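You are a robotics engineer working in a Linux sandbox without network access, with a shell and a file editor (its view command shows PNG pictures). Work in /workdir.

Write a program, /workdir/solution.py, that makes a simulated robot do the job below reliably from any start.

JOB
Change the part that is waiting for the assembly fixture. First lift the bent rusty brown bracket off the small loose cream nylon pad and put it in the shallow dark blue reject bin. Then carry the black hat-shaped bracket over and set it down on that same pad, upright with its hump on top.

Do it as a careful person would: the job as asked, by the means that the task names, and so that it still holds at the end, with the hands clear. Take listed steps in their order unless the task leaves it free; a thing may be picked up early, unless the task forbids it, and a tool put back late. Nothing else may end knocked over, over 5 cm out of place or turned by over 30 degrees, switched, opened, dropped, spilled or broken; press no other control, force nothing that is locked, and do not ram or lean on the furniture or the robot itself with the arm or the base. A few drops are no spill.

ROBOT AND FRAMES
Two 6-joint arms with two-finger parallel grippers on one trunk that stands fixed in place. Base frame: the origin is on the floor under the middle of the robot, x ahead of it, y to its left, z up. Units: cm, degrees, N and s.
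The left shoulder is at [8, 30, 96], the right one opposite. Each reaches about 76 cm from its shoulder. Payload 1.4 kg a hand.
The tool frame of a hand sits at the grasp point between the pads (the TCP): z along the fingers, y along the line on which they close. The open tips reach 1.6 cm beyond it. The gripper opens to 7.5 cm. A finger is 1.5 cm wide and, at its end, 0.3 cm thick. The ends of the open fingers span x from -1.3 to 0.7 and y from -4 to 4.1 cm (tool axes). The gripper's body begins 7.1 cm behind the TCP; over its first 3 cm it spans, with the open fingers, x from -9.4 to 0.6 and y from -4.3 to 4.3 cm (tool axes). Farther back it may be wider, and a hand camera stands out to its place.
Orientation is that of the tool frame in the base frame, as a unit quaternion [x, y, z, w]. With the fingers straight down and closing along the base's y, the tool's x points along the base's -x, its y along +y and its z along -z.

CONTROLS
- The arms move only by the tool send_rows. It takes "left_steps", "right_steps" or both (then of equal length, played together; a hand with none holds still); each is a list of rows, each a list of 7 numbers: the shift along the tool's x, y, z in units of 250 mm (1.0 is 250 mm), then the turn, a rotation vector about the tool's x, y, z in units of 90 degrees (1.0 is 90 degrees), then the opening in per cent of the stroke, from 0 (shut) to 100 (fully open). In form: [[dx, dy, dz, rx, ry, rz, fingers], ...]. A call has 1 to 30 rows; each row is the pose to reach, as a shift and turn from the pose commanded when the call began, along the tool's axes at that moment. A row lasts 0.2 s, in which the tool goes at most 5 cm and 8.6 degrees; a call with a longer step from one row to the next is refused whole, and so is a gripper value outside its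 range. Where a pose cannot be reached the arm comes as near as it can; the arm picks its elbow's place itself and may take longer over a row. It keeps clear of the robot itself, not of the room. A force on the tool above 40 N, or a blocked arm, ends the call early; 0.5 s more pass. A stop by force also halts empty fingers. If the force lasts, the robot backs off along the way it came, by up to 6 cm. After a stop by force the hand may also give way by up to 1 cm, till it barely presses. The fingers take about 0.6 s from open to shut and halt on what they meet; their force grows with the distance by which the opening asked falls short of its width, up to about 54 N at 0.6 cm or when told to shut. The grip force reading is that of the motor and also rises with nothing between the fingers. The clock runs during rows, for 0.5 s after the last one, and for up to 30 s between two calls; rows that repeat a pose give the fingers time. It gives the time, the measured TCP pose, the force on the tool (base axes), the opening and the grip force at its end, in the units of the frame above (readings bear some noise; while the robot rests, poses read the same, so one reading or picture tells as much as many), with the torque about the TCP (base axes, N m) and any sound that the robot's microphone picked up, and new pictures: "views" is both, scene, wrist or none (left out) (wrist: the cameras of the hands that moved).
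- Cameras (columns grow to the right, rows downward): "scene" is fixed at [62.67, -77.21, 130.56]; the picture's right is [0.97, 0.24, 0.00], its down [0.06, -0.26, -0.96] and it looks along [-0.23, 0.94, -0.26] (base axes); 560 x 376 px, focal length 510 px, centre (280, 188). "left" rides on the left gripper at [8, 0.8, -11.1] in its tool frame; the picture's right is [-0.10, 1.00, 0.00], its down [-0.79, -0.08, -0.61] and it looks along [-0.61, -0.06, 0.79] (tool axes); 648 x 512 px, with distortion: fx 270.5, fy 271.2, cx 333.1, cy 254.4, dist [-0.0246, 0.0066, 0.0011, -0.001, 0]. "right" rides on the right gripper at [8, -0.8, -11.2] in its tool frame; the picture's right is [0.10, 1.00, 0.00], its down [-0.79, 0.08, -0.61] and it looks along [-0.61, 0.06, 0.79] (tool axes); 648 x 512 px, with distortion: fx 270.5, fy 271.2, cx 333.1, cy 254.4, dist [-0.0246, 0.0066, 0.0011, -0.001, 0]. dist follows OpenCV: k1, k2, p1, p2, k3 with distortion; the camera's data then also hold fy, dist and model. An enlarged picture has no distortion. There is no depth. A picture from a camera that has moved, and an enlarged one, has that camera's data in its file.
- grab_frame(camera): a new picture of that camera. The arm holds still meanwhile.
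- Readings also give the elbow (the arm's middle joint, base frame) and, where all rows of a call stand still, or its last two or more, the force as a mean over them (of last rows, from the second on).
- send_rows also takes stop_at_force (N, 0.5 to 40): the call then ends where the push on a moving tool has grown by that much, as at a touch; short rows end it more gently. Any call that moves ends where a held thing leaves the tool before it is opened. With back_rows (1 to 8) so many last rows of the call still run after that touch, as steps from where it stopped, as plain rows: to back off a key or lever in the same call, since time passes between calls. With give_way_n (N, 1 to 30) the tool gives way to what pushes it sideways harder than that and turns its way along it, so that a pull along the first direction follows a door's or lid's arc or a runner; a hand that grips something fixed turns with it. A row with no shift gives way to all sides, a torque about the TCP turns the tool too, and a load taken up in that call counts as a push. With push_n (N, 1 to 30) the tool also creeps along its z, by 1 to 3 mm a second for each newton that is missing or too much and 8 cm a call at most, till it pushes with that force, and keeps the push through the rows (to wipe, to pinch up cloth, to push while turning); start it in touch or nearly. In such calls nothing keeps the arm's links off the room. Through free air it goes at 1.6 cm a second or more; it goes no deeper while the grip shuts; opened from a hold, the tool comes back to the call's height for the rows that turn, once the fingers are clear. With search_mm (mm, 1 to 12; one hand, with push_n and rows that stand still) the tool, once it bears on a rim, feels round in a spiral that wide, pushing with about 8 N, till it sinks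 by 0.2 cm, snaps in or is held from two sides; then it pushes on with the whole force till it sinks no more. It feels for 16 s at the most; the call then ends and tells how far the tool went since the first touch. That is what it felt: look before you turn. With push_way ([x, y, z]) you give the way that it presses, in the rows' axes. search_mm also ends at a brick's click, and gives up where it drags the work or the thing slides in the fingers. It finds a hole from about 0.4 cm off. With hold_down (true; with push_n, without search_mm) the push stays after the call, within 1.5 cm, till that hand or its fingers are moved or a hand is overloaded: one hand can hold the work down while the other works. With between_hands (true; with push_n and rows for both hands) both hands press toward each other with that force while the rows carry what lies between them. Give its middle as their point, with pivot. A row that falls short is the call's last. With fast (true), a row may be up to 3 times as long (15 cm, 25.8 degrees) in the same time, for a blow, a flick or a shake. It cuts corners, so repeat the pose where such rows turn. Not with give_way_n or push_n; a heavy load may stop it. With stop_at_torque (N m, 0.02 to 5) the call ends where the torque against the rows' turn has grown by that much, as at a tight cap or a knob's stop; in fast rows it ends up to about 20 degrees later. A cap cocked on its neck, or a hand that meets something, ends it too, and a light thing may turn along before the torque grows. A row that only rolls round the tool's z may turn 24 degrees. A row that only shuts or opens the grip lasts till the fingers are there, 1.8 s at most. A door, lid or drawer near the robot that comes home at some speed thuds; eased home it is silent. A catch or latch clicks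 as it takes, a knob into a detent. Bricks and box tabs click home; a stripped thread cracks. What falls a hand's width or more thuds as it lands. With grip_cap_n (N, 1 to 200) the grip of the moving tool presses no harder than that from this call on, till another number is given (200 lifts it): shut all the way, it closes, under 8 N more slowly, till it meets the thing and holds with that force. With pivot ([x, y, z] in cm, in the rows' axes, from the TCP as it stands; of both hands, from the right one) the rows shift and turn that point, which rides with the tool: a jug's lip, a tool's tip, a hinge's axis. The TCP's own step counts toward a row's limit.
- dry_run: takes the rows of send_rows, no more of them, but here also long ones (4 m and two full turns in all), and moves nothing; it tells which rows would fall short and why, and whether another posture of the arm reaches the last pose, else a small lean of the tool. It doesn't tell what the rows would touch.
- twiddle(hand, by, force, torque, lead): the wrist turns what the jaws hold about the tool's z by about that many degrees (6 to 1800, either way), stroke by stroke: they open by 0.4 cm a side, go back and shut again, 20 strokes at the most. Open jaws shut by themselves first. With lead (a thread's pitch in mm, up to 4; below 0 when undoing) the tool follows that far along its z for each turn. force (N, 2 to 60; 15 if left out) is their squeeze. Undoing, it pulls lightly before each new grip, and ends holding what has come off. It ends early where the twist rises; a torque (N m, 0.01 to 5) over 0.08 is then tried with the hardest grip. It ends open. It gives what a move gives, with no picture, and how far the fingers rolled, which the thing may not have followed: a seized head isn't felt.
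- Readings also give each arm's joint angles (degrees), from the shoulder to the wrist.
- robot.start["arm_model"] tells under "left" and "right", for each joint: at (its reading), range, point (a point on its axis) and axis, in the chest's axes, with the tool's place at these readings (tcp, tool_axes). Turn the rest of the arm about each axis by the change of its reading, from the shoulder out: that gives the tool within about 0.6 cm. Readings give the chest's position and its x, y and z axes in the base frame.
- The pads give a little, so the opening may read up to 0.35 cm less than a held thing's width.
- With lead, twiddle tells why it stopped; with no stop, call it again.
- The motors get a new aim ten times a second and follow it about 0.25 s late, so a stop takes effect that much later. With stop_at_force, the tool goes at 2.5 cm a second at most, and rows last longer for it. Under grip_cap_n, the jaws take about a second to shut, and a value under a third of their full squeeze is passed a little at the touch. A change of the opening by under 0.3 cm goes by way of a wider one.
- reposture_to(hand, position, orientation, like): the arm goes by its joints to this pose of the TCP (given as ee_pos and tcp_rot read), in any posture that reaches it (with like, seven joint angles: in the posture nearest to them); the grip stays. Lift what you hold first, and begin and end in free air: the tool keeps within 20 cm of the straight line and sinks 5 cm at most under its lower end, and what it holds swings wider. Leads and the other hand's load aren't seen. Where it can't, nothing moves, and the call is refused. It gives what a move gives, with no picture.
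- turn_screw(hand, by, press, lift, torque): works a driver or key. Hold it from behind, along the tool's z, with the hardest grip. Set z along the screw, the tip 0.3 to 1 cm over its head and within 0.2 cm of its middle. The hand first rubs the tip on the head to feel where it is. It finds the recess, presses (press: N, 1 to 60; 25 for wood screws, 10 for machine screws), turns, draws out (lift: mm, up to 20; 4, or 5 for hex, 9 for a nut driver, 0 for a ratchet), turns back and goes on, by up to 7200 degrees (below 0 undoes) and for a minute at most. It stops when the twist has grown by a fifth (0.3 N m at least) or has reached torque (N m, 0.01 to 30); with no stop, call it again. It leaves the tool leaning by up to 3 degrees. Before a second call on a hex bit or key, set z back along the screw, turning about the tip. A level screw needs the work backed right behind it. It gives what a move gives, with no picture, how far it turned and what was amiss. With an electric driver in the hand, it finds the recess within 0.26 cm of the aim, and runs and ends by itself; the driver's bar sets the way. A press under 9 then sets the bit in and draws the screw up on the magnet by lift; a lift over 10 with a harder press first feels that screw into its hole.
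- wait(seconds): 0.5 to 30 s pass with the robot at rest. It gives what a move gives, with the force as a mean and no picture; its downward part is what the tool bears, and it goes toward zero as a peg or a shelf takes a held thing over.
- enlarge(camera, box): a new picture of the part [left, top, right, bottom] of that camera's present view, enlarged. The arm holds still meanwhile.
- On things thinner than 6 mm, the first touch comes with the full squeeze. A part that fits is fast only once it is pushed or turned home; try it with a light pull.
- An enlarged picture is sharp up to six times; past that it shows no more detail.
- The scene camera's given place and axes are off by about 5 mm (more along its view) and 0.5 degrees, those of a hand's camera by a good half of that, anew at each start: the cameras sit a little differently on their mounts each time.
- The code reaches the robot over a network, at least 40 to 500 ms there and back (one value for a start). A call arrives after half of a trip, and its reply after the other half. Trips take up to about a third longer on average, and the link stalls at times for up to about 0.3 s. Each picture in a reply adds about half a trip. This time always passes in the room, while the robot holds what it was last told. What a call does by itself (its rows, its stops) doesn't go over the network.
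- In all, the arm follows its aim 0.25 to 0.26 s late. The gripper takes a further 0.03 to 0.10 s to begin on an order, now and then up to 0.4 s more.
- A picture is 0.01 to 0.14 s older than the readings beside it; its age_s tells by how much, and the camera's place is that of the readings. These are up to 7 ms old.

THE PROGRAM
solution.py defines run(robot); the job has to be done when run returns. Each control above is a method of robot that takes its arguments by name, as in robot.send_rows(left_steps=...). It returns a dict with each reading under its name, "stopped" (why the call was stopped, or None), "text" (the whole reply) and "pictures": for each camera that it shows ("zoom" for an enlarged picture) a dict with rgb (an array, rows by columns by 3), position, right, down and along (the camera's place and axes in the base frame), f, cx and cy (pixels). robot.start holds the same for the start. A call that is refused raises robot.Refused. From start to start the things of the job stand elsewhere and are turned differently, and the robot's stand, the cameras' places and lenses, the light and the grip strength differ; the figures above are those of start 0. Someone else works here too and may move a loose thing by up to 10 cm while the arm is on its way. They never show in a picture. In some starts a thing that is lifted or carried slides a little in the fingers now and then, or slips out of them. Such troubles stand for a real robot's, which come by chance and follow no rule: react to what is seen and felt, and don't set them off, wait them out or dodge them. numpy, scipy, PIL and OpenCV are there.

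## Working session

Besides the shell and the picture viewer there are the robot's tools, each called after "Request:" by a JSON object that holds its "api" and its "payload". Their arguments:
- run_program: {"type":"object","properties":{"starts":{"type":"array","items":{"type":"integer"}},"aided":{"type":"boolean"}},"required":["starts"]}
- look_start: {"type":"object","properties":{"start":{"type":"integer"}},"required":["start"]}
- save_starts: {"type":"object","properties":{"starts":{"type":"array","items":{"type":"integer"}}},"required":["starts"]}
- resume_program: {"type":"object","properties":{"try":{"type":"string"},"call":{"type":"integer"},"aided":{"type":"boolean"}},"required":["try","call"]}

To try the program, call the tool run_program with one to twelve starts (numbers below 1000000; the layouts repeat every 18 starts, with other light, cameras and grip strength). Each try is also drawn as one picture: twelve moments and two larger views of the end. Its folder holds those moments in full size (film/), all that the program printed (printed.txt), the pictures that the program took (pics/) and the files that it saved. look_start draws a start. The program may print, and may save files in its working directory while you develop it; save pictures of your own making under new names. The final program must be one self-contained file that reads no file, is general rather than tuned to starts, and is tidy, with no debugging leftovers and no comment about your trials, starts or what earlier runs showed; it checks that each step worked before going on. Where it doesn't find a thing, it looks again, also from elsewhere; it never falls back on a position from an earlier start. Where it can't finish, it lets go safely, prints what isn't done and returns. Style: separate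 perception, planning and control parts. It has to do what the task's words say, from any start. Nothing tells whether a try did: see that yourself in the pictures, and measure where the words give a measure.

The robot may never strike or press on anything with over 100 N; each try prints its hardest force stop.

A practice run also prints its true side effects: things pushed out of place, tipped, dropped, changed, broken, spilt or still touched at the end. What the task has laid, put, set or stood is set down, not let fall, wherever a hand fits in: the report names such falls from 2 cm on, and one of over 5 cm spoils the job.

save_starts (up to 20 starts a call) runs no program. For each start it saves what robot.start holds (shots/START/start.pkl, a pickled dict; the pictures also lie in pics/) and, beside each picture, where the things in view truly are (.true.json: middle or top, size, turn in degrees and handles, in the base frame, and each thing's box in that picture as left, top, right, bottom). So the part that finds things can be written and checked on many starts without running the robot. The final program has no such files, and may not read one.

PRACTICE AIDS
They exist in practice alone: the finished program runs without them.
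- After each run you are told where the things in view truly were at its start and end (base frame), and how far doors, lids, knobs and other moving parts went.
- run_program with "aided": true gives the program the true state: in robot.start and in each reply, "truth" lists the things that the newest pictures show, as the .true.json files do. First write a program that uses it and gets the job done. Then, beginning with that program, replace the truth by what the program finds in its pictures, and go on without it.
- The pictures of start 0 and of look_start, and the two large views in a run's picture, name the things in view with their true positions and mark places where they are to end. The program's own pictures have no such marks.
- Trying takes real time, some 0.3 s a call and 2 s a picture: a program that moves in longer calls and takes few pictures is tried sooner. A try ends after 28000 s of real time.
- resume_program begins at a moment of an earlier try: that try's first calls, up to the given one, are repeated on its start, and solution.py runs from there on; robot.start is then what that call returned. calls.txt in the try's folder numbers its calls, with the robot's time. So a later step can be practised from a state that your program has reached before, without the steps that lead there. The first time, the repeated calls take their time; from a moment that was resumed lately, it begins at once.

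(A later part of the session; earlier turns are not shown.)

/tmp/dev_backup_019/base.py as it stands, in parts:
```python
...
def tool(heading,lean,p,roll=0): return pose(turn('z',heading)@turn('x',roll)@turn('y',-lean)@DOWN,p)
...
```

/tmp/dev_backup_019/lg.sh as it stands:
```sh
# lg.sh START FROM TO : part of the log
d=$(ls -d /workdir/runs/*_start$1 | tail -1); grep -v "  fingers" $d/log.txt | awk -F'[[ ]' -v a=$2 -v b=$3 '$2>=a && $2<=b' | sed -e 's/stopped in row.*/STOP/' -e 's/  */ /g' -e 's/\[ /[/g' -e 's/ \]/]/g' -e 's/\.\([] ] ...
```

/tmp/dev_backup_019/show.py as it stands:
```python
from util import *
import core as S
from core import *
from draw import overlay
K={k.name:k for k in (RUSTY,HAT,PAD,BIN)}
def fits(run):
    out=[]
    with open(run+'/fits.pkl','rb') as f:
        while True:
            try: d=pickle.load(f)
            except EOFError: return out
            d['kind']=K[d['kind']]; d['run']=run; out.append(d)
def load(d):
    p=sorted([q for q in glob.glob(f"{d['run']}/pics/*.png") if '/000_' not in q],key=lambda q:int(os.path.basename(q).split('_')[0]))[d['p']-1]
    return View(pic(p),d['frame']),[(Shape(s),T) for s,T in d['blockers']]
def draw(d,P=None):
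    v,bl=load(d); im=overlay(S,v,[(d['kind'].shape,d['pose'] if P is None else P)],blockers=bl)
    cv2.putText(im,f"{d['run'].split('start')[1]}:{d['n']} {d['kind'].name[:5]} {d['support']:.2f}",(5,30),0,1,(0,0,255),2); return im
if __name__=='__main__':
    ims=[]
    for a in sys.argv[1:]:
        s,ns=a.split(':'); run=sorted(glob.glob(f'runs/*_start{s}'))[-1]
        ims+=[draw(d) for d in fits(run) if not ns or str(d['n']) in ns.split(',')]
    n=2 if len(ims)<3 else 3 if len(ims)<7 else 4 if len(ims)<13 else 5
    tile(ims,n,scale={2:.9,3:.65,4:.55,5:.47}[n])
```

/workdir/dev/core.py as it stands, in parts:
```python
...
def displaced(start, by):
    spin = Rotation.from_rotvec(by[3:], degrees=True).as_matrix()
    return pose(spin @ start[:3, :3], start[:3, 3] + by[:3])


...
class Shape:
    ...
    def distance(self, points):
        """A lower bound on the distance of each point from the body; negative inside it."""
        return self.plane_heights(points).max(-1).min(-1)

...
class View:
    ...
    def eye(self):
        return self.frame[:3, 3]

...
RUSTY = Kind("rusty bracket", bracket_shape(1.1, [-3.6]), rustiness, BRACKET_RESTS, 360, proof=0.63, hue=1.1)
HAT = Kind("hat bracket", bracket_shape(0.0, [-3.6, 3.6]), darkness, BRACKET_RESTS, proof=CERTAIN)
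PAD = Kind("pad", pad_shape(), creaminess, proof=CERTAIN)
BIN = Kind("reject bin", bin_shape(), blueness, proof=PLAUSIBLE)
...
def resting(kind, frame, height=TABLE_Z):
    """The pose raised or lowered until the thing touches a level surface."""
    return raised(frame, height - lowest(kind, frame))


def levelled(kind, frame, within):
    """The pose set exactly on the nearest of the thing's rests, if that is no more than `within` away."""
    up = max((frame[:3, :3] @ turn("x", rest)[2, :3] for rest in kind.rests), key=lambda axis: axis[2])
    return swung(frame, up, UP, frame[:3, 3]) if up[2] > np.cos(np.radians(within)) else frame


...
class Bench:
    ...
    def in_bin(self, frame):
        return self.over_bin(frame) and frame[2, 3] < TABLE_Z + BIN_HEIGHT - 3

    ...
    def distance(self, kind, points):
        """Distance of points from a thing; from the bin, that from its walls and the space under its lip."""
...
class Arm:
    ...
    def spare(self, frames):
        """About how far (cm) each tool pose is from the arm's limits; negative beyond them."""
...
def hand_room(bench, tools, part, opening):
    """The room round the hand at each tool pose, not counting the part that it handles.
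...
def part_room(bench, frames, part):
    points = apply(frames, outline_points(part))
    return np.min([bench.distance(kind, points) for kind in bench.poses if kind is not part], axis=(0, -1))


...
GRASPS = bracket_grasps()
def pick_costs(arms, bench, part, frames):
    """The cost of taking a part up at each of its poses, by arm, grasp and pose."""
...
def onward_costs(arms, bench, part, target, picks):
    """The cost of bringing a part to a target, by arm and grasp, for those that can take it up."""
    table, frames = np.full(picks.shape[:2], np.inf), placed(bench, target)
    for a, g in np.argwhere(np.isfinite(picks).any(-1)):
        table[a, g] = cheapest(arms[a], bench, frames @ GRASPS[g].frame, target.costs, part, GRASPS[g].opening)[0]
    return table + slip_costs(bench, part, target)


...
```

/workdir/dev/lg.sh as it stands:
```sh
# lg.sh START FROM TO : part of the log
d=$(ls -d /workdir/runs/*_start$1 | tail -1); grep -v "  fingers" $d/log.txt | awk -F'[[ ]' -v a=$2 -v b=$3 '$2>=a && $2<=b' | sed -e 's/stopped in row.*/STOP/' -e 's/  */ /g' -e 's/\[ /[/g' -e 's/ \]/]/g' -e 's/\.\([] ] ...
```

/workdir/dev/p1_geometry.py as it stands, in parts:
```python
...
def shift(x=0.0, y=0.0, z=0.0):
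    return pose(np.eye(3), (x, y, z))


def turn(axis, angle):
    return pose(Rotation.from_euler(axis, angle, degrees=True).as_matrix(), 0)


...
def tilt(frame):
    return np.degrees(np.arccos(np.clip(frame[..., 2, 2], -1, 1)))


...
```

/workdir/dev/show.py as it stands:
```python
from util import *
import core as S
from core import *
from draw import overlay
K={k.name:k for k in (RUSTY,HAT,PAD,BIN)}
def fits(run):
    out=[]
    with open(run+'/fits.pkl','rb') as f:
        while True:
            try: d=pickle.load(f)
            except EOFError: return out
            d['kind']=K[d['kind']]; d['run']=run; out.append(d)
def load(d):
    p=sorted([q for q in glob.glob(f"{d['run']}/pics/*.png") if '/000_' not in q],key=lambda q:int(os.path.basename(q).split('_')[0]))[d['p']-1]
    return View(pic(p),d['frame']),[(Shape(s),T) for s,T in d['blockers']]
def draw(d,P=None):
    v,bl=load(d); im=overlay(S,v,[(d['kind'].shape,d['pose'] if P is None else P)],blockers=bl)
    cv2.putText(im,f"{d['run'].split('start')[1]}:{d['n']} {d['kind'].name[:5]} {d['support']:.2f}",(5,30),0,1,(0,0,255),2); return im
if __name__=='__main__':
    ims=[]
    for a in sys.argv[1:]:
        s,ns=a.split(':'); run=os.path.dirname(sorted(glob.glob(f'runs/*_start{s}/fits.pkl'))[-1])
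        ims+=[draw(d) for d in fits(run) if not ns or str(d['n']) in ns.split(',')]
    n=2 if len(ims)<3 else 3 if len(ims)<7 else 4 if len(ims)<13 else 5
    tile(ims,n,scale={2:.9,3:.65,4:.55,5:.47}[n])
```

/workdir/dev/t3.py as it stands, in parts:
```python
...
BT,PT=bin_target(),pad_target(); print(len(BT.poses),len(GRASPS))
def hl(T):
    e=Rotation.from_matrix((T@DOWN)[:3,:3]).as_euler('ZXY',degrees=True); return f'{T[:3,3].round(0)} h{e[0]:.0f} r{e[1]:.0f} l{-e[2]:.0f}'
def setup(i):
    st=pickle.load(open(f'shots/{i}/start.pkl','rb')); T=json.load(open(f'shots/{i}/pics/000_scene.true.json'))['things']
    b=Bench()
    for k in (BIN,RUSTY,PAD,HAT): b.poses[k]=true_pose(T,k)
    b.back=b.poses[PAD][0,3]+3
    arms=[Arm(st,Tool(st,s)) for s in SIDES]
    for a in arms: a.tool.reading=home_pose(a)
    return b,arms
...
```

View /workdir/runs/030_start217/film.png

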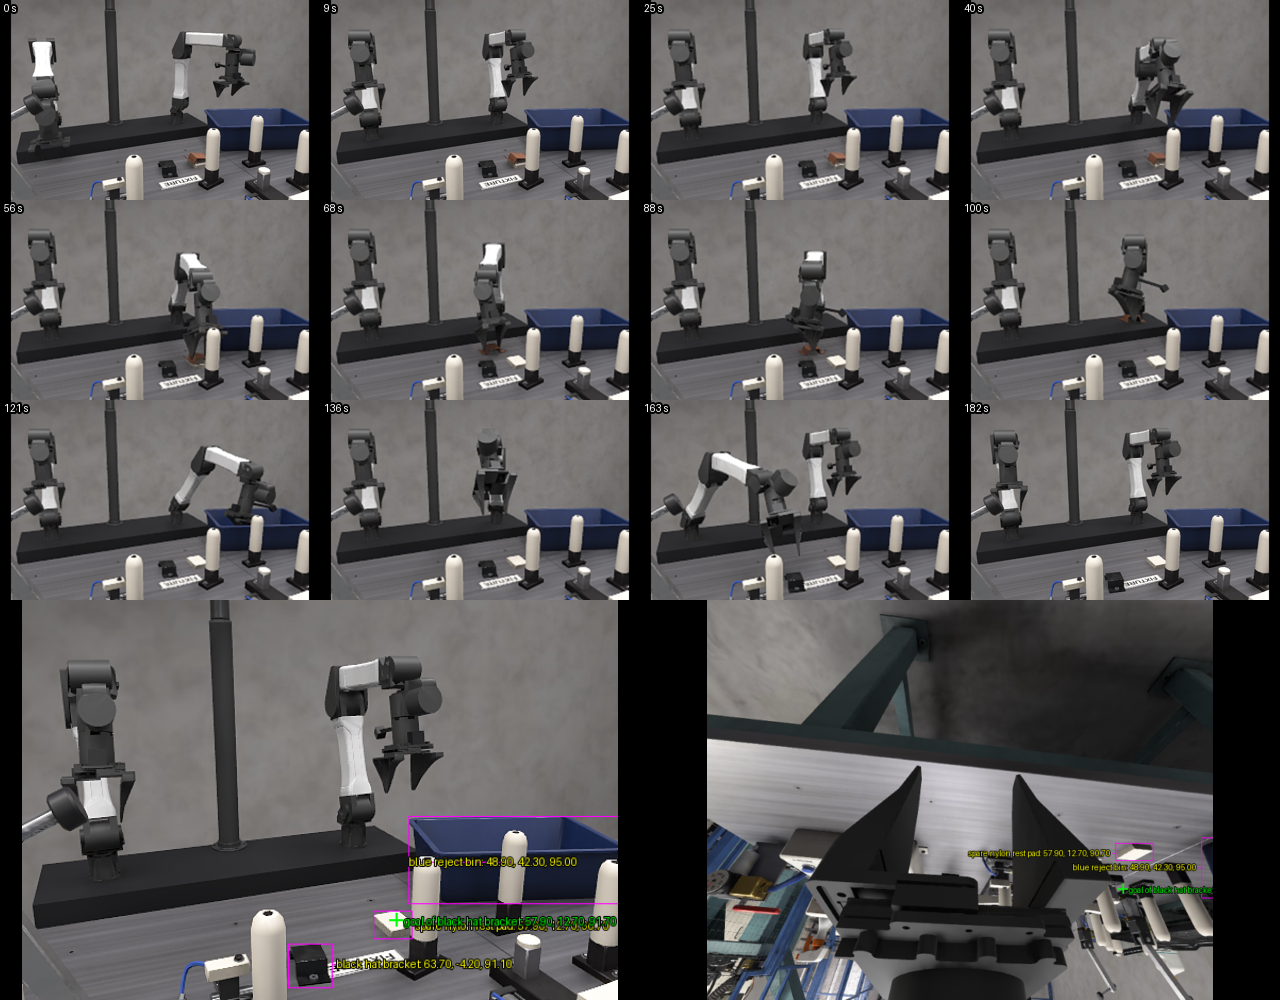

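```bash
cd /workdir && sh dev/lg.sh 217 84 120; ls runs/030_start217/pics | tail -20; cat dev/t3.py; cat dev/t13.py
```

```text
[84 128s] track rusty [46.6 38.5 91.3] y-89 t1 s0.96 v1.00 d[0.4 0 -0.2] [0 -1 -0]
[85 128s] GRASP hat left [57 2.4 91.9] h-10 r-0 l36 op6.4 c0.0 sp2.3 rm3.8
[86 130s] mv l 4 [46.2 38.6 107.4] h-91 r21 l11 err [-0.1 -0.1 -0.2] 0 gap 6.45 F [6 2 2] 
[87 136s] mv l 25 [57 2.4 107.4] h-10 r-5 l50 err [0 0.3 1.5] 2 gap 6.45 F [-10 7 -8] 
[88 138s] mv l 8 [57 2.4 97.4] h-10 r-1 l40 err [0.1 -0.2 0.4] 1 gap 6.45 F [6 -3 3] 
[90 138s] track hat [55 6.5 90.9] y-178 t20 s0.56 v0.70 d[-2.7 4.2 -0.2] [19 7 11]
[90 138s] SETBACK the hat is not where it was
[91 142s] mv l 11 [57.2 2.3 104] h-10 r-4 l48 err [-0.2 0 -1.4] 2 gap 6.45 F [6 -3 2] 
[93 143s] mv l 3 [57 2.3 102.6] h-10 r-3 l46 err [0 0 -0] 0 gap 6.45 F [1 -1 -1] 
[94 144s] mv l 3 [57 2.3 105] h-10 r-4 l48 err [0.1 -0.1 -0] 0 gap 6.45 F [10 -6 4] 
[95 146s] mv l 8 [50.6 6.1 105] h-28 r-0 l35 err [0.1 -0.3 0.1] 0 gap 6.45 F [-0 0 -1] 
[97 146s] identify hat [62.8 -5.8 91.4] y-10 t1 s0.82 v1.00 
[99 155s] mv l 21 [24.5 30 105.1] h-0 r0 l12 err [0.1 0.2 0.2] 1 gap 6.45 F [3 -1 2] 
[99 155s] GRASP hat right [62.1 -5.7 91.9] h-10 r0 l44 op6.4 c0.0 sp1.0 rm2.6
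[100 161s] mv r 27 [62.1 -5.7 104.6] h-9 r7 l55 err [0 0.2 1.5] 2 gap 6.4 F [5 2 3] 
[101 163s] mv r 6 [62.1 -5.7 97.4] h-10 r3 l48 err [-0.4 -0 -0.7] 2 gap 6.4 F [1 0 -1] 
[103 163s] track hat [64.4 -5.4 89.4] y-8 t9 s0.88 v1.00 d[1.6 0.4 -1.7] [-7 6 2]
[103 163s] align r SLID drift [0 0 1.3] twist [-6 -4 6]
[103 163s] SETBACK the right hand has no grasp on the hat
[104 166s] mv r 11 [61.5 -5.6 104] h-8 r13 l57 err [0.3 -0.3 -0.3] 1 gap 6.4 F [-1 -0 -3] 
[106 168s] mv r 3 [61.9 -5.9 103.7] h-8 r13 l56 err [-0 0 -0] 0 gap 6.4 F [1 1 0] 
[107 170s] mv r 7 [61.8 -5.9 113] h-5 r20 l68 err [0.1 -0 -0.1] 0 gap 6.4 F [8 4 4] 
[108 173s] mv r 12 [54.1 -9.3 113] h23 r0 l50 err [0 -0 0.1] 0 gap 6.4 F [5 2 3] 
[109 175s] mv r 6 [54.1 -9.3 105] h23 r-0 l40 err [-0.3 0 1] 1 gap 6.4 F [-11 -4 -6] 
[111 175s] identify hat [64.6 -4.4 91.3] y171 t3 s0.88 v1.00 
[113 182s] mv r 22 [24.5 -30 105.8] h0 r0 l14 err [0.7 -0.1 -0.1] 1 gap 6.4 F [3 3 3] 
[113 182s] END
111_zoom.json
111_zoom.png
116_left.json
116_left.png
117_zoom.json
117_zoom.png
118_zoom.json
118_zoom.png
123_zoom.json
123_zoom.png
124_zoom.json
124_zoom.png
127_zoom.json
127_zoom.png
133_right.json
133_right.png
134_zoom.json
134_zoom.png
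135_zoom.json
135_zoom.png
from t6 import *
np.set_printoptions(suppress=True,linewidth=200)
BT,PT=bin_target(),pad_target(); print(len(BT.poses),len(GRASPS))
def hl(T):
    e=Rotation.from_matrix((T@DOWN)[:3,:3]).as_euler('ZXY',degrees=True); return f'{T[:3,3].round(0)} h{e[0]:.0f} r{e[1]:.0f} l{-e[2]:.0f}'
def setup(i):
    st=pickle.load(open(f'shots/{i}/start.pkl','rb')); T=json.load(open(f'shots/{i}/pics/000_scene.true.json'))['things']
    b=Bench()
    for k in (BIN,RUSTY,PAD,HAT): b.poses[k]=true_pose(T,k)
    b.back=b.poses[PAD][0,3]+3
    arms=[Arm(st,Tool(st,s)) for s in SIDES]
    for a in arms: a.tool.reading=home_pose(a)
    return b,arms
def simulate(b,arms,say=print):
    worst=9;n=0
    for part,tg in ((RUSTY,BT),(HAT,PT)):
        for k in range(4):
            t0=time.time(); p=plan_pick(arms,b,part,tg); n+=1
            if p is None: say('   NO PLAN',part.name); return 'noplan '+part.name
            a=arms[p[0]]; g,_,gp,op,_=choose_grasp(a,b,part,p[1]); T=b.poses[part]@g; t1=time.time()
            r0=route(a,b,backed_off(T,HOVER)); a.tool.gap=gp
            s=f'   {part.name[:3]} {a.tool.side[0]} {op} {hl(T)} sp{a.spare(T):.1f} rm{hand_room(b,T,part,op):.1f}'; worst=min(worst,hand_room(b,T,part,op))
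            a.tool.reading=a.within_reach(raised(T,CARRY)); a.tool.held=part; a.tool.grip=g
            goal=choose_goal(a,b,p[1]); P=placed(b,goal); T=P@g
            r=route(a,b,raised(T,12.5 if goal.base is BIN else CARRY)); worst=min(worst,hand_room(b,T,part,op))
            if r is None or r0 is None: say(s,hl(T),'NO ROUTE',r0 is None); return 'noroute'
            top=r[0]; ml=0
            say(s,f'-> {goal.base and goal.base.name[-3:]} {hl(T)} sp{a.spare(T):.1f} rm{hand_room(b,T,part,op):.1f}/{part_room(b,P,part):.1f} tilt{tilt(P):.0f} c{goal[2]:.1f} top{top[2,3]:.0f} l{ml:.0f} legs{len(r)} t{t1-t0:.1f}/{time.time()-t1:.1f}')
            b.poses[part]=b.grounded(part,P,30); a.tool.held=None; a.tool.reading=a.within_reach(raised(T,HOVER))
            if route(a,b,home_pose(a)) is None: say('   NO WAY HOME'); return 'nohome'
            a.tool.reading=home_pose(a)
            if goal.base: break
        else: return 'loop'
    return f'ok n{n} room{worst:.1f}'
if __name__=='__main__':
    for i in map(int,sys.argv[1:]) if sys.argv[1:] else range(18):
        print(i); simulate(*setup(i))
from t3 import *
def case(i,k):
    rng=np.random.default_rng(100*i+k); b,arms=setup(i); P=b.poses[PAD]
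    while True:
        rest=[0,180,180,90,0,180,180,-90][k%8]; r=rng.uniform(2,11); a=rng.uniform(0,6.28)
        T=resting(RUSTY,shift(P[0,3]-8+r*np.cos(a),P[1,3]+r*np.sin(a))@turn('z',rng.uniform(0,360))@turn('x',rest))
        if part_room(b,T,RUSTY)>0 and apply(T,RUSTY.shape.corners)[:,0].max()<P[0,3]+9 and not b.in_bin(T) and level_distance(T,b.poses[HAT])>4: break
    b.poses[RUSTY]=T; return b,arms,rest
if __name__=='__main__':
  for i in map(int,sys.argv[1:]):
    for k in range(8):
        b,arms,rest=case(i,k); T=b.poses[RUSTY]; t0=time.time()
        p=plan_pick(arms,b,RUSTY,BT); why=''; dt=time.time()-t0
        if p is None:
            for kind in (HAT,PAD,BIN):
                q=b.poses[kind]; b.poses[kind]=shift(y=300)@q
                if np.isfinite(pick_costs(arms,b,RUSTY,T[None]).min()): why+=kind.name[:3]+' '
                b.poses[kind]=q
            if np.isfinite(pick_costs(arms,b,RUSTY,T[None]).min()): why='onward'
        print(i,k,rest,T[:2,3].round(),'NO '+why if p is None else 'ok',f'{pick_costs(arms,b,RUSTY,T[None]).min():.1f} t{dt:.0f}',flush=True)
```

```bash
cd /workdir && cat dev/t6.py | head -20; cat > dev/t20.py <<'E'
from t3 import *
b,arms=setup(1)
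b.poses[RUSTY]=b.poses[BIN]@shift(z=-3.5)
for xy in ((63.7,-4.2),(64.6,-4.4)):
  b.poses[HAT]=resting(HAT,shift(*xy)@turn('z',-10))
  for a in arms:
    pc=pick_costs([a],b,HAT,b.poses[HAT][None])[0,:,0]
    for g,c in zip(GRASPS,pc):
        T=b.poses[HAT]@g.frame
        if a.spare(T)>-2 and HAT in g.parts and tilt(T)>110: print(xy,a.tool.side,hl(T),g.gap,f'sp{a.spare(T):.1f} rm{hand_room(b,T,HAT,g.opening):.1f} c{c:.1f}')
E
cd /workdir && PYTHONPATH=dev python3 dev/t20.py; sed -n 1,229p dev/p1_geometry.py
```

```text
from util import *
from core import *
import core,time
from multiprocessing import Pool
def true_pose(T,k):
    key={'rusty bracket':'rusty','hat bracket':'hat','pad':'pad','reject bin':'bin'}[k.name]
    t=[t for t in T if key in t['name']]
    if not t: return None
    t=t[0]; P=shift(*t['centre'])@turn('z',t['yaw']+(90 if k is PAD else 0))
    return P@turn('y',-10.6) if k is RUSTY else P
def one(s):
    v=View(pic(f'shots/{s}/pics/000_scene.png')); T=sum((json.load(open(f'shots/{s}/pics/000_{c}.true.json'))['things'] for c in ('scene','left','right')),[])
    P={k:true_pose(T,k) for k in (BIN,RUSTY,HAT)}
    if any(p is None for p in P.values()): return f'{s} missing {[k.name for k in P if P[k] is None]}'
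    b=Bench(); out=[]
    for k in (BIN,RUSTY,HAT):
        core.SCORES.clear(); t0=time.time()
        sp=ranked_spots(v,k,b.area(k),(0,),b.blockers(PAD))
        d=[np.linalg.norm(v.project(x)-v.project(P[k][:3,3]))/v.scale(x)/k.shape.radius for x in sp]
        r=next((i for i,x in enumerate(d) if x<.6),None); sc=core.SCORES
"""Swap the part on the nylon pad: rusty bracket into the reject bin, hat bracket onto the pad.

The file has five parts: geometry and models, perception, planning, control and the job.
Lengths are in cm and angles in degrees; a pose is a 4 x 4 matrix, in the base frame unless named otherwise.
"""
from collections import namedtuple
from copy import copy
from functools import lru_cache
from itertools import product

import cv2
import numpy as np
from scipy.spatial import ConvexHull
from scipy.spatial.transform import Rotation

# ======================================================================================
# Geometry and models
# ======================================================================================

TABLE_Z = 90.0
STROKE = 7.5
BRACKET_WIDTH, BRACKET_HEIGHT, SHEET = 4.36, 2.2, 0.25
PAD_LENGTH, PAD_WIDTH, PAD_HEIGHT = 6.0, 4.6, 1.4
BIN_LENGTH, BIN_WIDTH, BIN_HEIGHT = 33.0, 21.0, 10.0
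BIN_FLOOR, BIN_LIP, BIN_TAPER = 0.3, 0.83, 1.25
CAMERA_PLACE = (8.0, 0.0, -11.1)
FINGER_TIP = ((0.6, 0.0, 1.6), (-0.7, 0.0, 1.6))
UP = np.array([0.0, 0.0, 1.0])
SIDES = ("left", "right")


def unit(v):
    return v / np.maximum(np.linalg.norm(v, axis=-1, keepdims=True), 1e-9)


def pose(rotation, position):
    result = np.eye(4)
    result[:3, :3], result[:3, 3] = rotation, position
    return result


def shift(x=0.0, y=0.0, z=0.0):
    return pose(np.eye(3), (x, y, z))


def turn(axis, angle):
    return pose(Rotation.from_euler(axis, angle, degrees=True).as_matrix(), 0)


def raised(frame, height):
    return shift(z=height) @ frame


def inverse(frame):
    return np.linalg.inv(frame)


def apply(frame, points):
    """Points (n x 3) moved by one pose or by each of a stack of poses."""
    return np.asarray(points) @ np.swapaxes(frame[..., :3, :3], -1, -2) + frame[..., None, :3, 3]


def offset(start, end):
    """The shift and the rotation vector, in base axes, that lead from one pose to another."""
    spin = Rotation.from_matrix(end[:3, :3] @ start[:3, :3].T).as_rotvec(degrees=True)
    return np.concatenate([end[:3, 3] - start[:3, 3], spin])


def displaced(start, by):
    spin = Rotation.from_rotvec(by[3:], degrees=True).as_matrix()
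    return pose(spin @ start[:3, :3], start[:3, 3] + by[:3])


def swung(frame, start, end, about):
    """The pose turned about a point by the least turn that takes one direction to another."""
    spin = Rotation.from_quat([*np.cross(unit(start), unit(end)), 1 + unit(start) @ unit(end)]).as_matrix()
    return pose(spin, about - spin @ about) @ frame


def separation(a, b):
    """Distance and angle between two poses."""
    between = offset(a, b)
    return np.linalg.norm(between[:3]), np.linalg.norm(between[3:])


def level_distance(a, b):
    return np.linalg.norm(a[..., :2, 3] - b[..., :2, 3], axis=-1)


def tilt(frame):
    return np.degrees(np.arccos(np.clip(frame[..., 2, 2], -1, 1)))


class Shape:
    """A rigid body made of convex solids, with points along its edges.

    Blunt edges show only where they form the outline. `face` is the solid whose outline stands out
    in a picture, if that is not the body itself. A plain shape has its edges far apart.
    """

    def __init__(self, solids, edges=(), spacing=0.3, blunt=(), face=None, plain=False):
        self.solids = [np.asarray(solid, float) for solid in solids]
        self.corners = np.concatenate(self.solids)
        self.radius = np.linalg.norm(self.corners, axis=1).max()
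        self.face, self.plain = face or self, plain
        hulls = [np.unique(ConvexHull(solid).equations.round(5), axis=0) for solid in self.solids]
        most = max(len(planes) for planes in hulls)
        self.planes = np.array([np.resize(planes, (most, 4)) for planes in hulls])
        points, tangents, sharp = [], [], []
        for index, (a, b) in enumerate(np.asarray([*edges, *blunt], float)):
            count = max(1, round(np.linalg.norm(b - a) / spacing))
            points += [a + (b - a) * (k + 0.5) / count for k in range(count)]
            tangents += [unit(b - a)] * count
            sharp += [index < len(edges)] * count
        self.points, self.tangents, self.sharp = np.array(points), np.array(tangents), np.array(sharp)

    def plane_heights(self, points):
        flat = self.planes.reshape(-1, 4)
        return (points @ flat[:, :3].T + flat[:, 3]).reshape(points.shape[:-1] + self.planes.shape[:2])

    def distance(self, points):
        """A lower bound on the distance of each point from the body; negative inside it."""
        return self.plane_heights(points).max(-1).min(-1)

    def blocks(self, eye, points):
        """Whether the line from the eye to each point passes through the body."""
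        first, last = self.plane_heights(eye) + 0.015, self.plane_heights(points) + 0.015
        drop = np.where(first == last, 1e-9, first - last)
        enter = np.where(drop > 0, first / drop, 0).max(-1)
        leave = np.where(drop < 0, first / drop, 1).min(-1)
        return (np.maximum(enter, 0) < np.minimum(leave, 1)).any(-1)


def loop(corners):
    return list(zip(corners, np.roll(corners, 1, axis=0)))


def box(xs, ys, zs):
    return list(product(xs, ys, zs))


def rounded(half_x, half_y, z, radius=0.0):
    """The corners of a level rectangle, rounded off if a radius is given."""
    arc = np.radians([0, 30, 60, 90] if radius else [0])
    quarter = np.column_stack([half_x + radius * (np.cos(arc) - 1), half_y + radius * (np.sin(arc) - 1),
                               np.full(len(arc), z)])
    return np.concatenate([quarter, quarter[::-1] * (-1, 1, 1), quarter * (-1, -1, 1), quarter[::-1] * (1, -1, 1)])


def bracket_shape(raised, nuts):
    """Sheet folded to a hat: x along it, y across, z to the hump.

    The tip of the +x flange is bent up by `raised`; `nuts` are the x of its weld nuts.
    """
    low, high = (SHEET - BRACKET_HEIGHT) / 2, 0.955
    middle = np.array([(-4.5, low), (-2.52, low), (-2.06, high), (2.06, high), (2.52, low), (4.5, low + raised)])
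    normals = unit(np.diff(middle, axis=0)) @ [[0, 1], [-1, 0]]
    before, after = normals[[0, 0, 1, 2, 3, 4]], normals[[0, 1, 2, 3, 4, 4]]
    mitre = (before + after) / (1 + (before * after).sum(1, keepdims=True)) * SHEET / 2
    profile = np.concatenate([middle + mitre, (middle - mitre)[::-1]])
    ends = [np.insert(profile, 1, y, axis=1) for y in (BRACKET_WIDTH / 2, -BRACKET_WIDTH / 2)]
    solids = [[end[i] for end in ends for i in (k, k + 1, 10 - k, 11 - k)] for k in range(5)]
    edges = loop(ends[0]) + loop(ends[1]) + list(zip(*ends))
    for x in nuts:
        base = np.array([(x + 0.63 * np.cos(a), 0.63 * np.sin(a), low) for a in np.radians(range(0, 360, 60))])
        top = base + (0, 0, 0.52)
        solids.append([*base, *top])
        edges += loop(top)
    return Shape(solids, edges)


def pad_shape():
    """A block with its long side along x; its top is what stands out."""
    top = rounded(PAD_LENGTH / 2 - 0.03, PAD_WIDTH / 2 - 0.03, PAD_HEIGHT / 2 - 0.07)
    sole = rounded(PAD_LENGTH / 2 - 0.03, PAD_WIDTH / 2 - 0.03, -PAD_HEIGHT / 2)
    face = Shape([[*(top + (0, 0, 0.016)), *(top - (0, 0, 0.016))]])
    return Shape([[*top, *sole]], loop(top) + loop(sole) + list(zip(top, sole)), 0.2, face=face)


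def bin_walls(outer, top):
    """The four walls of the tub, up to a height above its middle, where they stand out by `outer`."""
    foot = -BIN_HEIGHT / 2
    rings = [rounded(BIN_WIDTH / 2 + wider, BIN_LENGTH / 2 + wider, z)
             for wider, z in ((outer, top), (-0.3, top), (-BIN_TAPER - 0.1, foot), (-BIN_TAPER - 0.15, foot))]
    return [[ring[corner] for ring in rings for corner in (k - 1, k)] for k in range(4)]


def bin_shape():
    """A tapered tub with a lip round its rim; its long side lies along y."""
    def ring(wider, z, radius):
        return rounded(BIN_WIDTH / 2 + wider, BIN_LENGTH / 2 + wider, z, radius)
    rim, under = ring(BIN_LIP, 4.66, 2.0), ring(BIN_LIP, 4.3, 2.0)
    neck, sole = ring(0.0, 4.3, 1.0), ring(-BIN_TAPER, -BIN_HEIGHT / 2, 1.0)
    mouth, floor = ring(-0.3, 4.65, 1.0), ring(-1.4, -4.6, 0.0)
    outside = loop(rim) + loop(under) + loop(sole) + list(zip(neck, sole))
    inside = loop(mouth) + loop(floor) + list(zip(floor, ring(-0.5, 4.0, 0.0)))
    return Shape(bin_walls(-0.25, 4.3), inside, 1.0, outside, Shape([[*rim, *under], [*neck, *sole]]), plain=True)


def mirrored(points, gap):
    """Points of one finger, with y counted outward from its pad, placed on both fingers."""
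    return [(np.asarray(points, float) + (0, gap / 2, 0)) * (1, sign, 1) for sign in (1, -1)]


def finger_shape(gap, margin=0.0):
    """Both fingers in the tool frame, thickened by `margin`; the edges are their outline in the hand camera."""
    def section(near, far, thickness, z):
        return [(near + margin, -margin, z), (near + margin, thickness + margin, z),
                (far - margin, 0.7 * thickness + margin, z), (far - margin, -margin, z)]
    tip, knee = section(0.6, -0.68, 0.2, 1.6 + margin), section(0.78, -2.8, 0.64, -1.34)
    root, base = section(0.79, -4.6, 2.03, -4.7), section(0.6, -6.0, 2.4, -7.1)
    edges = [(tip[0], tip[1]), (tip[0], tip[3]), (tip[1], knee[1]), (tip[3], knee[3]), (knee[1], root[1])]
    solids = [solid for part in (tip + knee, knee + root, root + base) for solid in mirrored(part, gap)]
    return Shape(solids, [], 0.12, np.concatenate(mirrored(edges, gap)))


@lru_cache
def hand_points(gap):
    """Points over the outside of a hand, in the tool frame: fingers, slide, barrel and camera."""
    def line(a, b, count):
        return list(np.linspace(a, b, count))
    finger = (line((0.6, 0.2, 1.6), (0.8, 0.65, -1.3), 3) + line((0.8, 1.1, -2.4), (0.8, 2.0, -4.7), 3)
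              + line((-0.7, 0.2, 1.6), (-4.6, 1.2, -4.7), 5) + line((0.8, 2.45, -6.0), (-9.0, 2.45, -6.0), 7)
              + line((0.8, 2.45, -7.4), (-9.0, 2.45, -7.4), 7) + [(0.6, -0.3, 1.6), (-0.7, -0.3, 1.6)])
    slide = (line((0.6, -4.3, -8.0), (0.6, 4.3, -8.0), 5) + line((0.6, -4.3, -10.0), (0.6, 4.3, -10.0), 5)
             + box((-9.4, -4.4), (-4.3, 4.3), (-7.1, -10.0)))
    barrel = [(2.9 * np.cos(a) - 4.4, 2.9 * np.sin(a), z) for a in np.radians(range(0, 360, 60)) for z in (-13, -17)]
    camera = box((7.2, 9.9), (-1.9, 1.9), (-10.6, -13.2)) + box((1.5, 3, 4.5, 6), (-0.9, 0.9), [-11.6])
    return np.concatenate([*mirrored(finger, gap), slide, barrel, camera])Traceback (most recent call last):
  File "/workdir/dev/t20.py", line 1, in <module>
    from t3 import *
  File "/workdir/dev/t3.py", line 1, in <module>
    from t6 import *
  File "/workdir/dev/t6.py", line 1, in <module>
    from util import *
  File "/workdir/dev/util.py", line 1, in <module>
    import json,cv2,numpy as np,pickle,glob,os,sys
ModuleNotFoundError: No module named 'cv2'
```

```bash
cd /workdir && python3 dev/t20.py
```

```text
35932 198
(63.7, -4.2) left [63. -4. 92.] h-10 r0 l48 4.36 sp-1.0 rm1.6 cinf
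(63.7, -4.2) left [63. -4. 92.] h-10 r0 l52 4.36 sp0.5 rm0.5 c9.9
(63.7, -4.2) left [63. -4. 92.] h-10 r0 l56 4.36 sp2.0 rm-0.6 cinf
(63.7, -4.2) left [63. -4. 92.] h-10 r0 l52 4.36 sp0.3 rm1.2 c8.5
(63.7, -4.2) right [63. -4. 92.] h-10 r0 l44 4.36 sp-0.6 rm2.6 cinf
(63.7, -4.2) right [63. -4. 92.] h-10 r0 l48 4.36 sp0.9 rm1.6 c4.4
(63.7, -4.2) right [63. -4. 92.] h-10 r0 l52 4.36 sp2.3 rm0.5 c7.8
(63.7, -4.2) right [63. -4. 92.] h-10 r0 l56 4.36 sp3.7 rm-0.6 cinf
(63.7, -4.2) right [63. -4. 93.] h-10 r0 l44 4.36 sp-0.8 rm2.7 cinf
(63.7, -4.2) right [63. -4. 92.] h-10 r0 l52 4.36 sp2.1 rm1.2 c6.0
(63.7, -4.2) right [63. -7. 92.] h-100 r0 l-70 4.9 sp-1.3 rm-5.0 cinf
(63.7, -4.2) right [63. -7. 92.] h-100 r0 l-62 4.9 sp-0.5 rm-4.2 cinf
(63.7, -4.2) right [63. -7. 92.] h-100 r0 l-54 4.9 sp-0.1 rm-4.1 cinf
(63.7, -4.2) right [63. -7. 92.] h-100 r0 l-46 4.9 sp-0.7 rm-4.1 cinf
(64.6, -4.4) left [64. -4. 92.] h-10 r0 l48 4.36 sp-1.8 rm1.6 cinf
(64.6, -4.4) left [64. -4. 92.] h-10 r0 l52 4.36 sp-0.3 rm0.5 c12.0
(64.6, -4.4) left [64. -4. 92.] h-10 r0 l56 4.36 sp1.2 rm-0.6 cinf
(64.6, -4.4) left [64. -4. 92.] h-10 r0 l52 4.36 sp-0.5 rm1.2 c10.8
(64.6, -4.4) right [64. -4. 92.] h-10 r0 l44 4.36 sp-1.2 rm2.3 cinf
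(64.6, -4.4) right [64. -4. 92.] h-10 r0 l48 4.36 sp0.2 rm1.6 c5.7
(64.6, -4.4) right [64. -4. 92.] h-10 r0 l52 4.36 sp1.7 rm0.5 c8.1
(64.6, -4.4) right [64. -4. 92.] h-10 r0 l56 4.36 sp3.1 rm-0.6 cinf
(64.6, -4.4) right [64. -4. 93.] h-10 r0 l44 4.36 sp-1.4 rm2.3 cinf
(64.6, -4.4) right [64. -4. 92.] h-10 r0 l52 4.36 sp1.5 rm1.2 c6.5
(64.6, -4.4) right [64. -7. 92.] h-100 r0 l-70 4.9 sp-1.3 rm-5.0 cinf
(64.6, -4.4) right [64. -7. 92.] h-100 r0 l-62 4.9 sp-0.5 rm-4.3 cinf
(64.6, -4.4) right [64. -7. 92.] h-100 r0 l-54 4.9 sp-0.2 rm-4.7 cinf
(64.6, -4.4) right [64. -7. 92.] h-100 r0 l-46 4.9 sp-1.5 rm-4.7 cinf
```

```bash
cd /workdir && cat dev/hooks.py; cat dev/build.sh; cat dev/util.py | head -40; ls shots | tr '\n' ' '
```

```text
# ---- development hooks ----
import pickle, time, traceback, os
np.set_printoptions(suppress=True, linewidth=200)
_tr=[None]; _tools={}; _n=[0]; _t=[0]; _p=[0]
def _log(*a):
    with open('log.txt','a') as f: print(f'[{_n[0]} {_t[0]:.0f}s]',*a,file=f)
def _hl(T):
    e=Rotation.from_matrix((T@DOWN)[:3,:3]).as_euler('ZXY',degrees=True); return f'{T[:3,3].round(1)} h{e[0]:.0f} r{e[1]:.0f} l{-e[2]:.0f}'
def _ob(T):
    return 'None' if T is None else f'{T[:3,3].round(1)} y{np.degrees(np.arctan2(T[1,0],T[0,0])):.0f} t{tilt(T):.0f}'
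class _Rec:
    def __init__(s,robot): s._r=robot; s.start=robot.start; s.Refused=robot.Refused
    def __getattr__(s,name):
        def call(**kw):
            _n[0]+=1; r=getattr(s._r,name)(**kw); _t[0]=r.get('t',_t[0]); s.last=r; _tr[0]=r.get('truth')
            _p[0]+=len(r.get('pictures') or {})
            odd=[k for k in r if 'reach' in k or 'sound' in k or 'hear' in k]
            if odd: _log('   ODD',{k:r[k] for k in odd})
            return r
        return call
_send=Hand.send
def _s(self,frames,**o):
    _tools[self.tool.side]=self.tool; aim=self.tool.drift@frames[-1]@self.tool.twist
    try: return _send(self,frames,**o)
    finally:
        r=self.robot.last; e=offset(frames[-1],self.tool.reading)
        _log('    mv',self.tool.side[0],len(frames),_hl(aim),'err',e[:3].round(1),f'{np.linalg.norm(e[3:]):.0f} gap',self.tool.gap,'F',np.round(r.get(self.tool.side+'_wrist_force',0)),r.get('stopped') or '')
Hand.send=_s
_depth=[0]
def _wrapfit(name):
    fn=globals()[name]
    def w(view,kind,guess,*a,**k):
        _depth[0]+=1
        try: f=fn(view,kind,guess,*a,**k)
        finally: _depth[0]-=1
        if not _depth[0]:
            d=offset(guess,f.pose) if name=='track' else None
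            _log('  ',name,kind.name,_ob(f.pose),f's{f.support:.2f} v{f.seen:.2f}','' if d is None else f'd{d[:3].round(1)} {d[3:].round()}')
            with open('fits.pkl','ab') as fh:
                bl=[x for x in a if isinstance(x,list)]
                pickle.dump(dict(truth=_tr[0],tools={k:dict(reading=t.reading,frame=t.frame,grip=t.grip,held=t.held and t.held.name) for k,t in _tools.items()},n=_n[0],p=_p[0],name=name,kind=kind.name,frame=view.frame,guess=guess,pose=f.pose,support=f.support,seen=f.seen,args=[x for x in a if not isinstance(x,list)],blockers=[(s.solids,p) for s,p in (bl[0] if bl else [])]),fh)
        return f
    globals()[name]=w
_wrapfit('track'); _wrapfit('identify')
_fo=finger_offset
def finger_offset(v,g):
    F=_fo(v,g); _log('   fingers',g,None if F is None else F[:3,3].round(2)); return F
_al=Tool.align
def _a(s,seen,known):
    r=_al(s,seen,known); _log('   align',s.side[0],'FAIL' if r is None else 'same' if np.allclose(r,known,atol=1e-3) else 'SLID','drift',s.drift[:3,3].round(1),'twist',offset(np.eye(4),s.twist)[3:].round()); return r
Tool.align=_a
_cg=choose_grasp
def choose_grasp(arm,b,part,t):
    g=_cg(arm,b,part,t)
    if g: T=b.poses[part]@g.frame; _log('GRASP',part.name,arm.tool.side,_hl(T),f'op{g.opening} c{g.cost:.1f} sp{arm.spare(T):.1f} rm{hand_room(b,T,part,g.opening):.1f}')
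    return g
_go=choose_goal
def choose_goal(arm,b,t):
    g=_go(arm,b,t)
    if g.poses is not None: P=placed(b,g); T=P@arm.tool.grip; _log('GOAL',g.base and g.base.name,_hl(T),_ob(P),f'c{g.costs:.1f} sp{arm.spare(T):.1f} rm{hand_room(b,T,arm.tool.held,release_opening(arm.tool)):.1f}')
    return g
def _si(s,m): Exception.__init__(s,m); _log('SETBACK',m)
Setback.__init__=_si
_rg=HandCamera.regauge
def _r(self,view):
    t=self.tool; g=t.grip; _rg(self,view); d=offset(inverse(g),inverse(t.grip))
    f=fit_edges(view,t.held.shape,inverse(t.grip),(1e-3,)*6,t.held.cue,[(finger_shape(t.gap,.12),np.eye(4))],.05)
    _log('SLIDE' if np.linalg.norm(d[:3])>.3 or np.linalg.norm(d[3:])>5 or g is t.grip else '   hold',d[:3].round(2),d[3:].round(),f's{f.support:.2f} gap',t.gap,'tip',apply(t.grip,[(0.6,0,1.6)])[0].round(2))
    with open('fits.pkl','ab') as fh: pickle.dump(dict(n=_n[0],p=_p[0],name='hold',kind=t.held.name,frame=view.frame,guess=inverse(g),pose=inverse(t.grip),support=f.support,seen=f.seen,args=[t.gap,t.frame],blockers=[(finger_shape(t.gap,.12).solids,np.eye(4))]),fh)
HandCamera.regauge=_r
_td=Hand.touch_down
def _tdn(s,h,l):
    r=_td(s,h,l); _log('TOUCH',r,f'above {s.tool.frame[2,3]-h:.2f} leeway {l}','load',_ob(s.tool.load)); return r
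Hand.touch_down=_tdn
_run=run
def run(robot):
    try: _run(_Rec(robot)); _log('END')
    except Exception: _log(traceback.format_exc()); raise
cd /workdir; cat dev/p[1-9]_*.py > dev/core.py
if [ "$1" = final ]; then cp dev/core.py solution.py; else cat dev/core.py dev/hooks.py > solution.py; fi
python3 dev/names.py; python3 -c "import solution"; rm -rf __pycache__
import json,cv2,numpy as np,pickle,glob,os,sys
sys.path.insert(0,'/workdir/dev')
from tile import tile
def pic(path):
    c=json.load(open(path[:-4]+'.json'))
    c={k:(np.array(v) if isinstance(v,list) else v) for k,v in c.items()}
    c['rgb']=cv2.imread(path)[:,:,::-1].copy(); return c
def calls(run):
    out=[]
    with open(run+'/calls.pkl','rb') as f:
        while True:
            try: out.append(pickle.load(f))
            except EOFError: return out
0 1 10 100 101 102 103 104 105 106 107 108 109 11 110 111 112 113 114 115 116 117 118 119 12 120 121 122 123 124 125 126 127 128 129 13 130 131 132 133 134 135 136 137 138 139 14 15 16 17 2 3 4 5 6 7 8 9 
```

Request:
{"api": "save_starts", "payload": {"starts": [217]}}

```text
shots/217: start.pkl, pics/000_scene.true.json, pics/000_right.true.json, pics/000_left.true.json
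```

```bash
cd /workdir && cat > dev/t20.py <<'E'
from t3 import *
b,arms=setup(217)
b.poses[RUSTY]=b.poses[BIN]@shift(z=-3.5)
print(b.back,b.poses[PAD][:3,3], np.degrees(np.arctan2(b.poses[PAD][1,0],b.poses[PAD][0,0])))
arms[1].tool.twist=displaced(np.eye(4),np.array([0,0,0,-6,-4,6.])); arms[1].tool.drift=shift(z=1.3)
for xy in ((64.6,-4.4),):
  b.poses[HAT]=resting(HAT,shift(*xy)@turn('z',-10))
  for a in arms:
    pk=pick_costs([a],b,HAT,b.poses[HAT][None]); pc=pk[0,:,0]; on=onward_costs([a],b,HAT,PT,pk)[0]
    for g,c,o in zip(GRASPS,pc,on):
        T=b.poses[HAT]@g.frame
        if a.spare(T)>-3 and HAT in g.parts and tilt(T)>110 and g.gap<4.5: print(xy,a.tool.side,hl(T),g.gap,f'sp{a.spare(T):.1f} rm{hand_room(b,T,HAT,g.opening):.1f} c{c:.1f} on {o:.1f}')
E
python3 dev/t20.py; python3 dev/show.py 217:127,135,133,116 2>&1 | tail -3; grep align runs/030_start217/log.txt
```

```text
35932 198
61.0 [58.  12.9 90.7] 0.0
(64.6, -4.4) left [64. -4. 92.] h-10 r0 l48 4.36 sp-1.8 rm1.6 cinf on inf
(64.6, -4.4) left [64. -4. 92.] h-10 r0 l52 4.36 sp-0.3 rm0.5 c12.0 on 2.1
(64.6, -4.4) left [64. -4. 92.] h-10 r0 l56 4.36 sp1.2 rm-0.6 cinf on inf
(64.6, -4.4) left [64. -4. 92.] h-10 r0 l52 4.36 sp-0.5 rm1.2 c10.8 on 0.9
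(64.6, -4.4) right [64. -4. 92.] h-10 r0 l48 4.36 sp-2.6 rm1.6 cinf on inf
(64.6, -4.4) right [64. -4. 92.] h-10 r0 l52 4.36 sp-1.2 rm0.5 cinf on inf
(64.6, -4.4) right [64. -4. 92.] h-10 r0 l56 4.36 sp0.2 rm-0.6 cinf on inf
(64.6, -4.4) right [64. -4. 92.] h-10 r0 l52 4.36 sp-1.4 rm1.2 cinf on inf
  File "/workdir/dev/tile.py", line 9, in tile
    w=max(r.shape[1] for r in rows)
ValueError: max() iterable argument is empty
[24 42s]    align l same drift [ 0.  -0.2  0.1] twist [-0. -1.  0.]
[27 47s]    align l same drift [-0.  -0.4  0. ] twist [-0. -1.  0.]
[32 53s]    align l same drift [ 0.  -0.3  0.1] twist [-0. -1.  1.]
[54 82s]    align l same drift [ 0.5 -0.6  0. ] twist [-1.  1.  1.]
[57 88s]    align l same drift [ 0.4 -0.8  0. ] twist [-1.  1.  2.]
[62 94s]    align l same drift [ 0.5 -0.7  0. ] twist [-1.  2.  2.]
[70 104s]    align l same drift [-1.2 -1.3 -0.3] twist [-1.  1.  2.]
[103 163s]    align r SLID drift [0.  0.  1.3] twist [-6. -4.  6.]
```

View /workdir/dev/t.png

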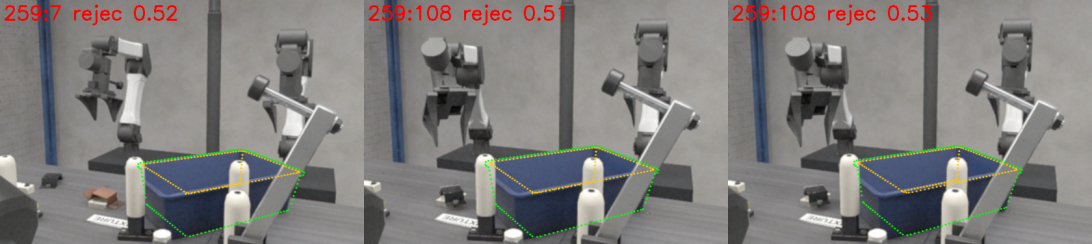

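```bash
cd /workdir && cat > dev/t21.py <<'E'
from t3 import *
def one(i):
    out=[]
    for k in range(24):
        rng=np.random.default_rng(100*i+k); b,arms=setup(i); part=HAT if k%2 else RUSTY
        if part is HAT: b.poses[RUSTY]=b.poses[BIN]@shift(z=-3.5)
        H=b.poses[part]
        for _ in range(200):
            r=rng.uniform(4,10); a=rng.uniform(0,6.28)
            T=resting(part,levelled(part,shift(r*np.cos(a),r*np.sin(a))@H,20))
            if part_room(b,T,part)>0.5 and not b.in_bin(T) and T[0,3]<b.back+4: break
        else: continue
        b.poses[part]=T
        pk=pick_costs(arms,b,part,T[None]); c=pk.min()
        d=min(np.linalg.norm(T[:2,3]-a.foot[:2]) for a in arms)
        out.append((i,part.name[:3],*T[:2,3].round(1),round(np.degrees(np.arctan2(T[1,0],T[0,0]))),round(d,1),round(float(part_room(b,T,part)),1),round(float(b.distance(BIN,T[None,:3,3])[0]),1),round(c,1)))
    return out
if __name__=='__main__':
    with Pool(2) as p: R=sum(p.map(one,range(18)),[])
    for r in R:
        if r[-1]>9: print(*r)
    c=np.array([r[-1] for r in R]); print(len(c),np.isinf(c).sum(),(c>9).sum(),(c>5).sum())
E
time python3 dev/t21.py
```

```text
35932 198
2 rus 66.3 -6.1 -90 64.9 0.5 6.7 inf
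2 rus 64.2 -5.7 -90 63.1 1.0 4.7 inf
2 rus 69.3 -14.3 -90 65.2 1.2 14.4 inf
2 rus 64.8 -4.8 -90 64.0 1.4 4.7 inf
2 rus 67.0 -4.8 -90 65.9 1.8 6.6 inf
3 rus 74.1 -9.5 -90 71.1 1.2 7.1 inf
3 rus 73.9 -21.3 -90 68.5 0.8 17.0 inf
3 rus 73.7 -24.9 -90 67.9 1.2 20.4 inf
3 rus 74.8 -18.8 -90 69.7 1.7 15.1 inf
3 rus 74.0 -21.8 -90 68.4 0.8 17.5 inf
4 rus 59.7 2.4 -90 60.4 0.6 4.7 inf
5 rus 59.4 -4.4 -90 59.2 0.7 5.4 inf
7 rus 64.8 -6.8 -90 63.2 1.6 7.0 inf
7 rus 63.7 -9.6 -90 61.2 0.5 8.2 9.9
7 rus 64.2 -5.5 -90 63.1 1.0 5.7 inf
8 rus 64.0 0.2 -90 65.2 0.9 6.8 inf
8 rus 64.9 2.4 -90 65.1 1.8 5.9 inf
8 rus 63.9 2.5 -90 64.1 0.8 5.0 inf
8 rus 64.7 1.8 -90 65.2 1.6 6.1 inf
8 rus 64.1 0.2 -90 65.3 0.9 6.8 inf
9 rus 69.6 -3.6 -90 68.8 1.4 23.7 inf
9 rus 69.6 0.7 -90 70.1 1.5 19.8 inf
9 rus 69.9 -6.8 -90 68.0 1.7 26.7 9.7
9 rus 69.1 -2.0 -90 69.0 0.9 22.0 inf
13 rus 68.7 -6.4 -90 66.9 0.5 22.2 inf
13 rus 66.9 -0.1 -90 67.8 1.0 15.6 inf
17 rus 74.1 -12.3 -90 70.3 0.9 12.9 inf
17 rus 74.8 -15.1 -90 70.4 1.6 15.6 inf
17 rus 74.1 -17.3 -90 69.3 1.0 17.4 inf
17 rus 69.8 -7.8 -90 67.6 2.0 7.0 9.3
17 rus 74.6 -13.9 -90 70.5 1.5 14.5 inf
432 28 31 43
real	0m15.262s
user	0m29.055s
sys	0m0.425s
```

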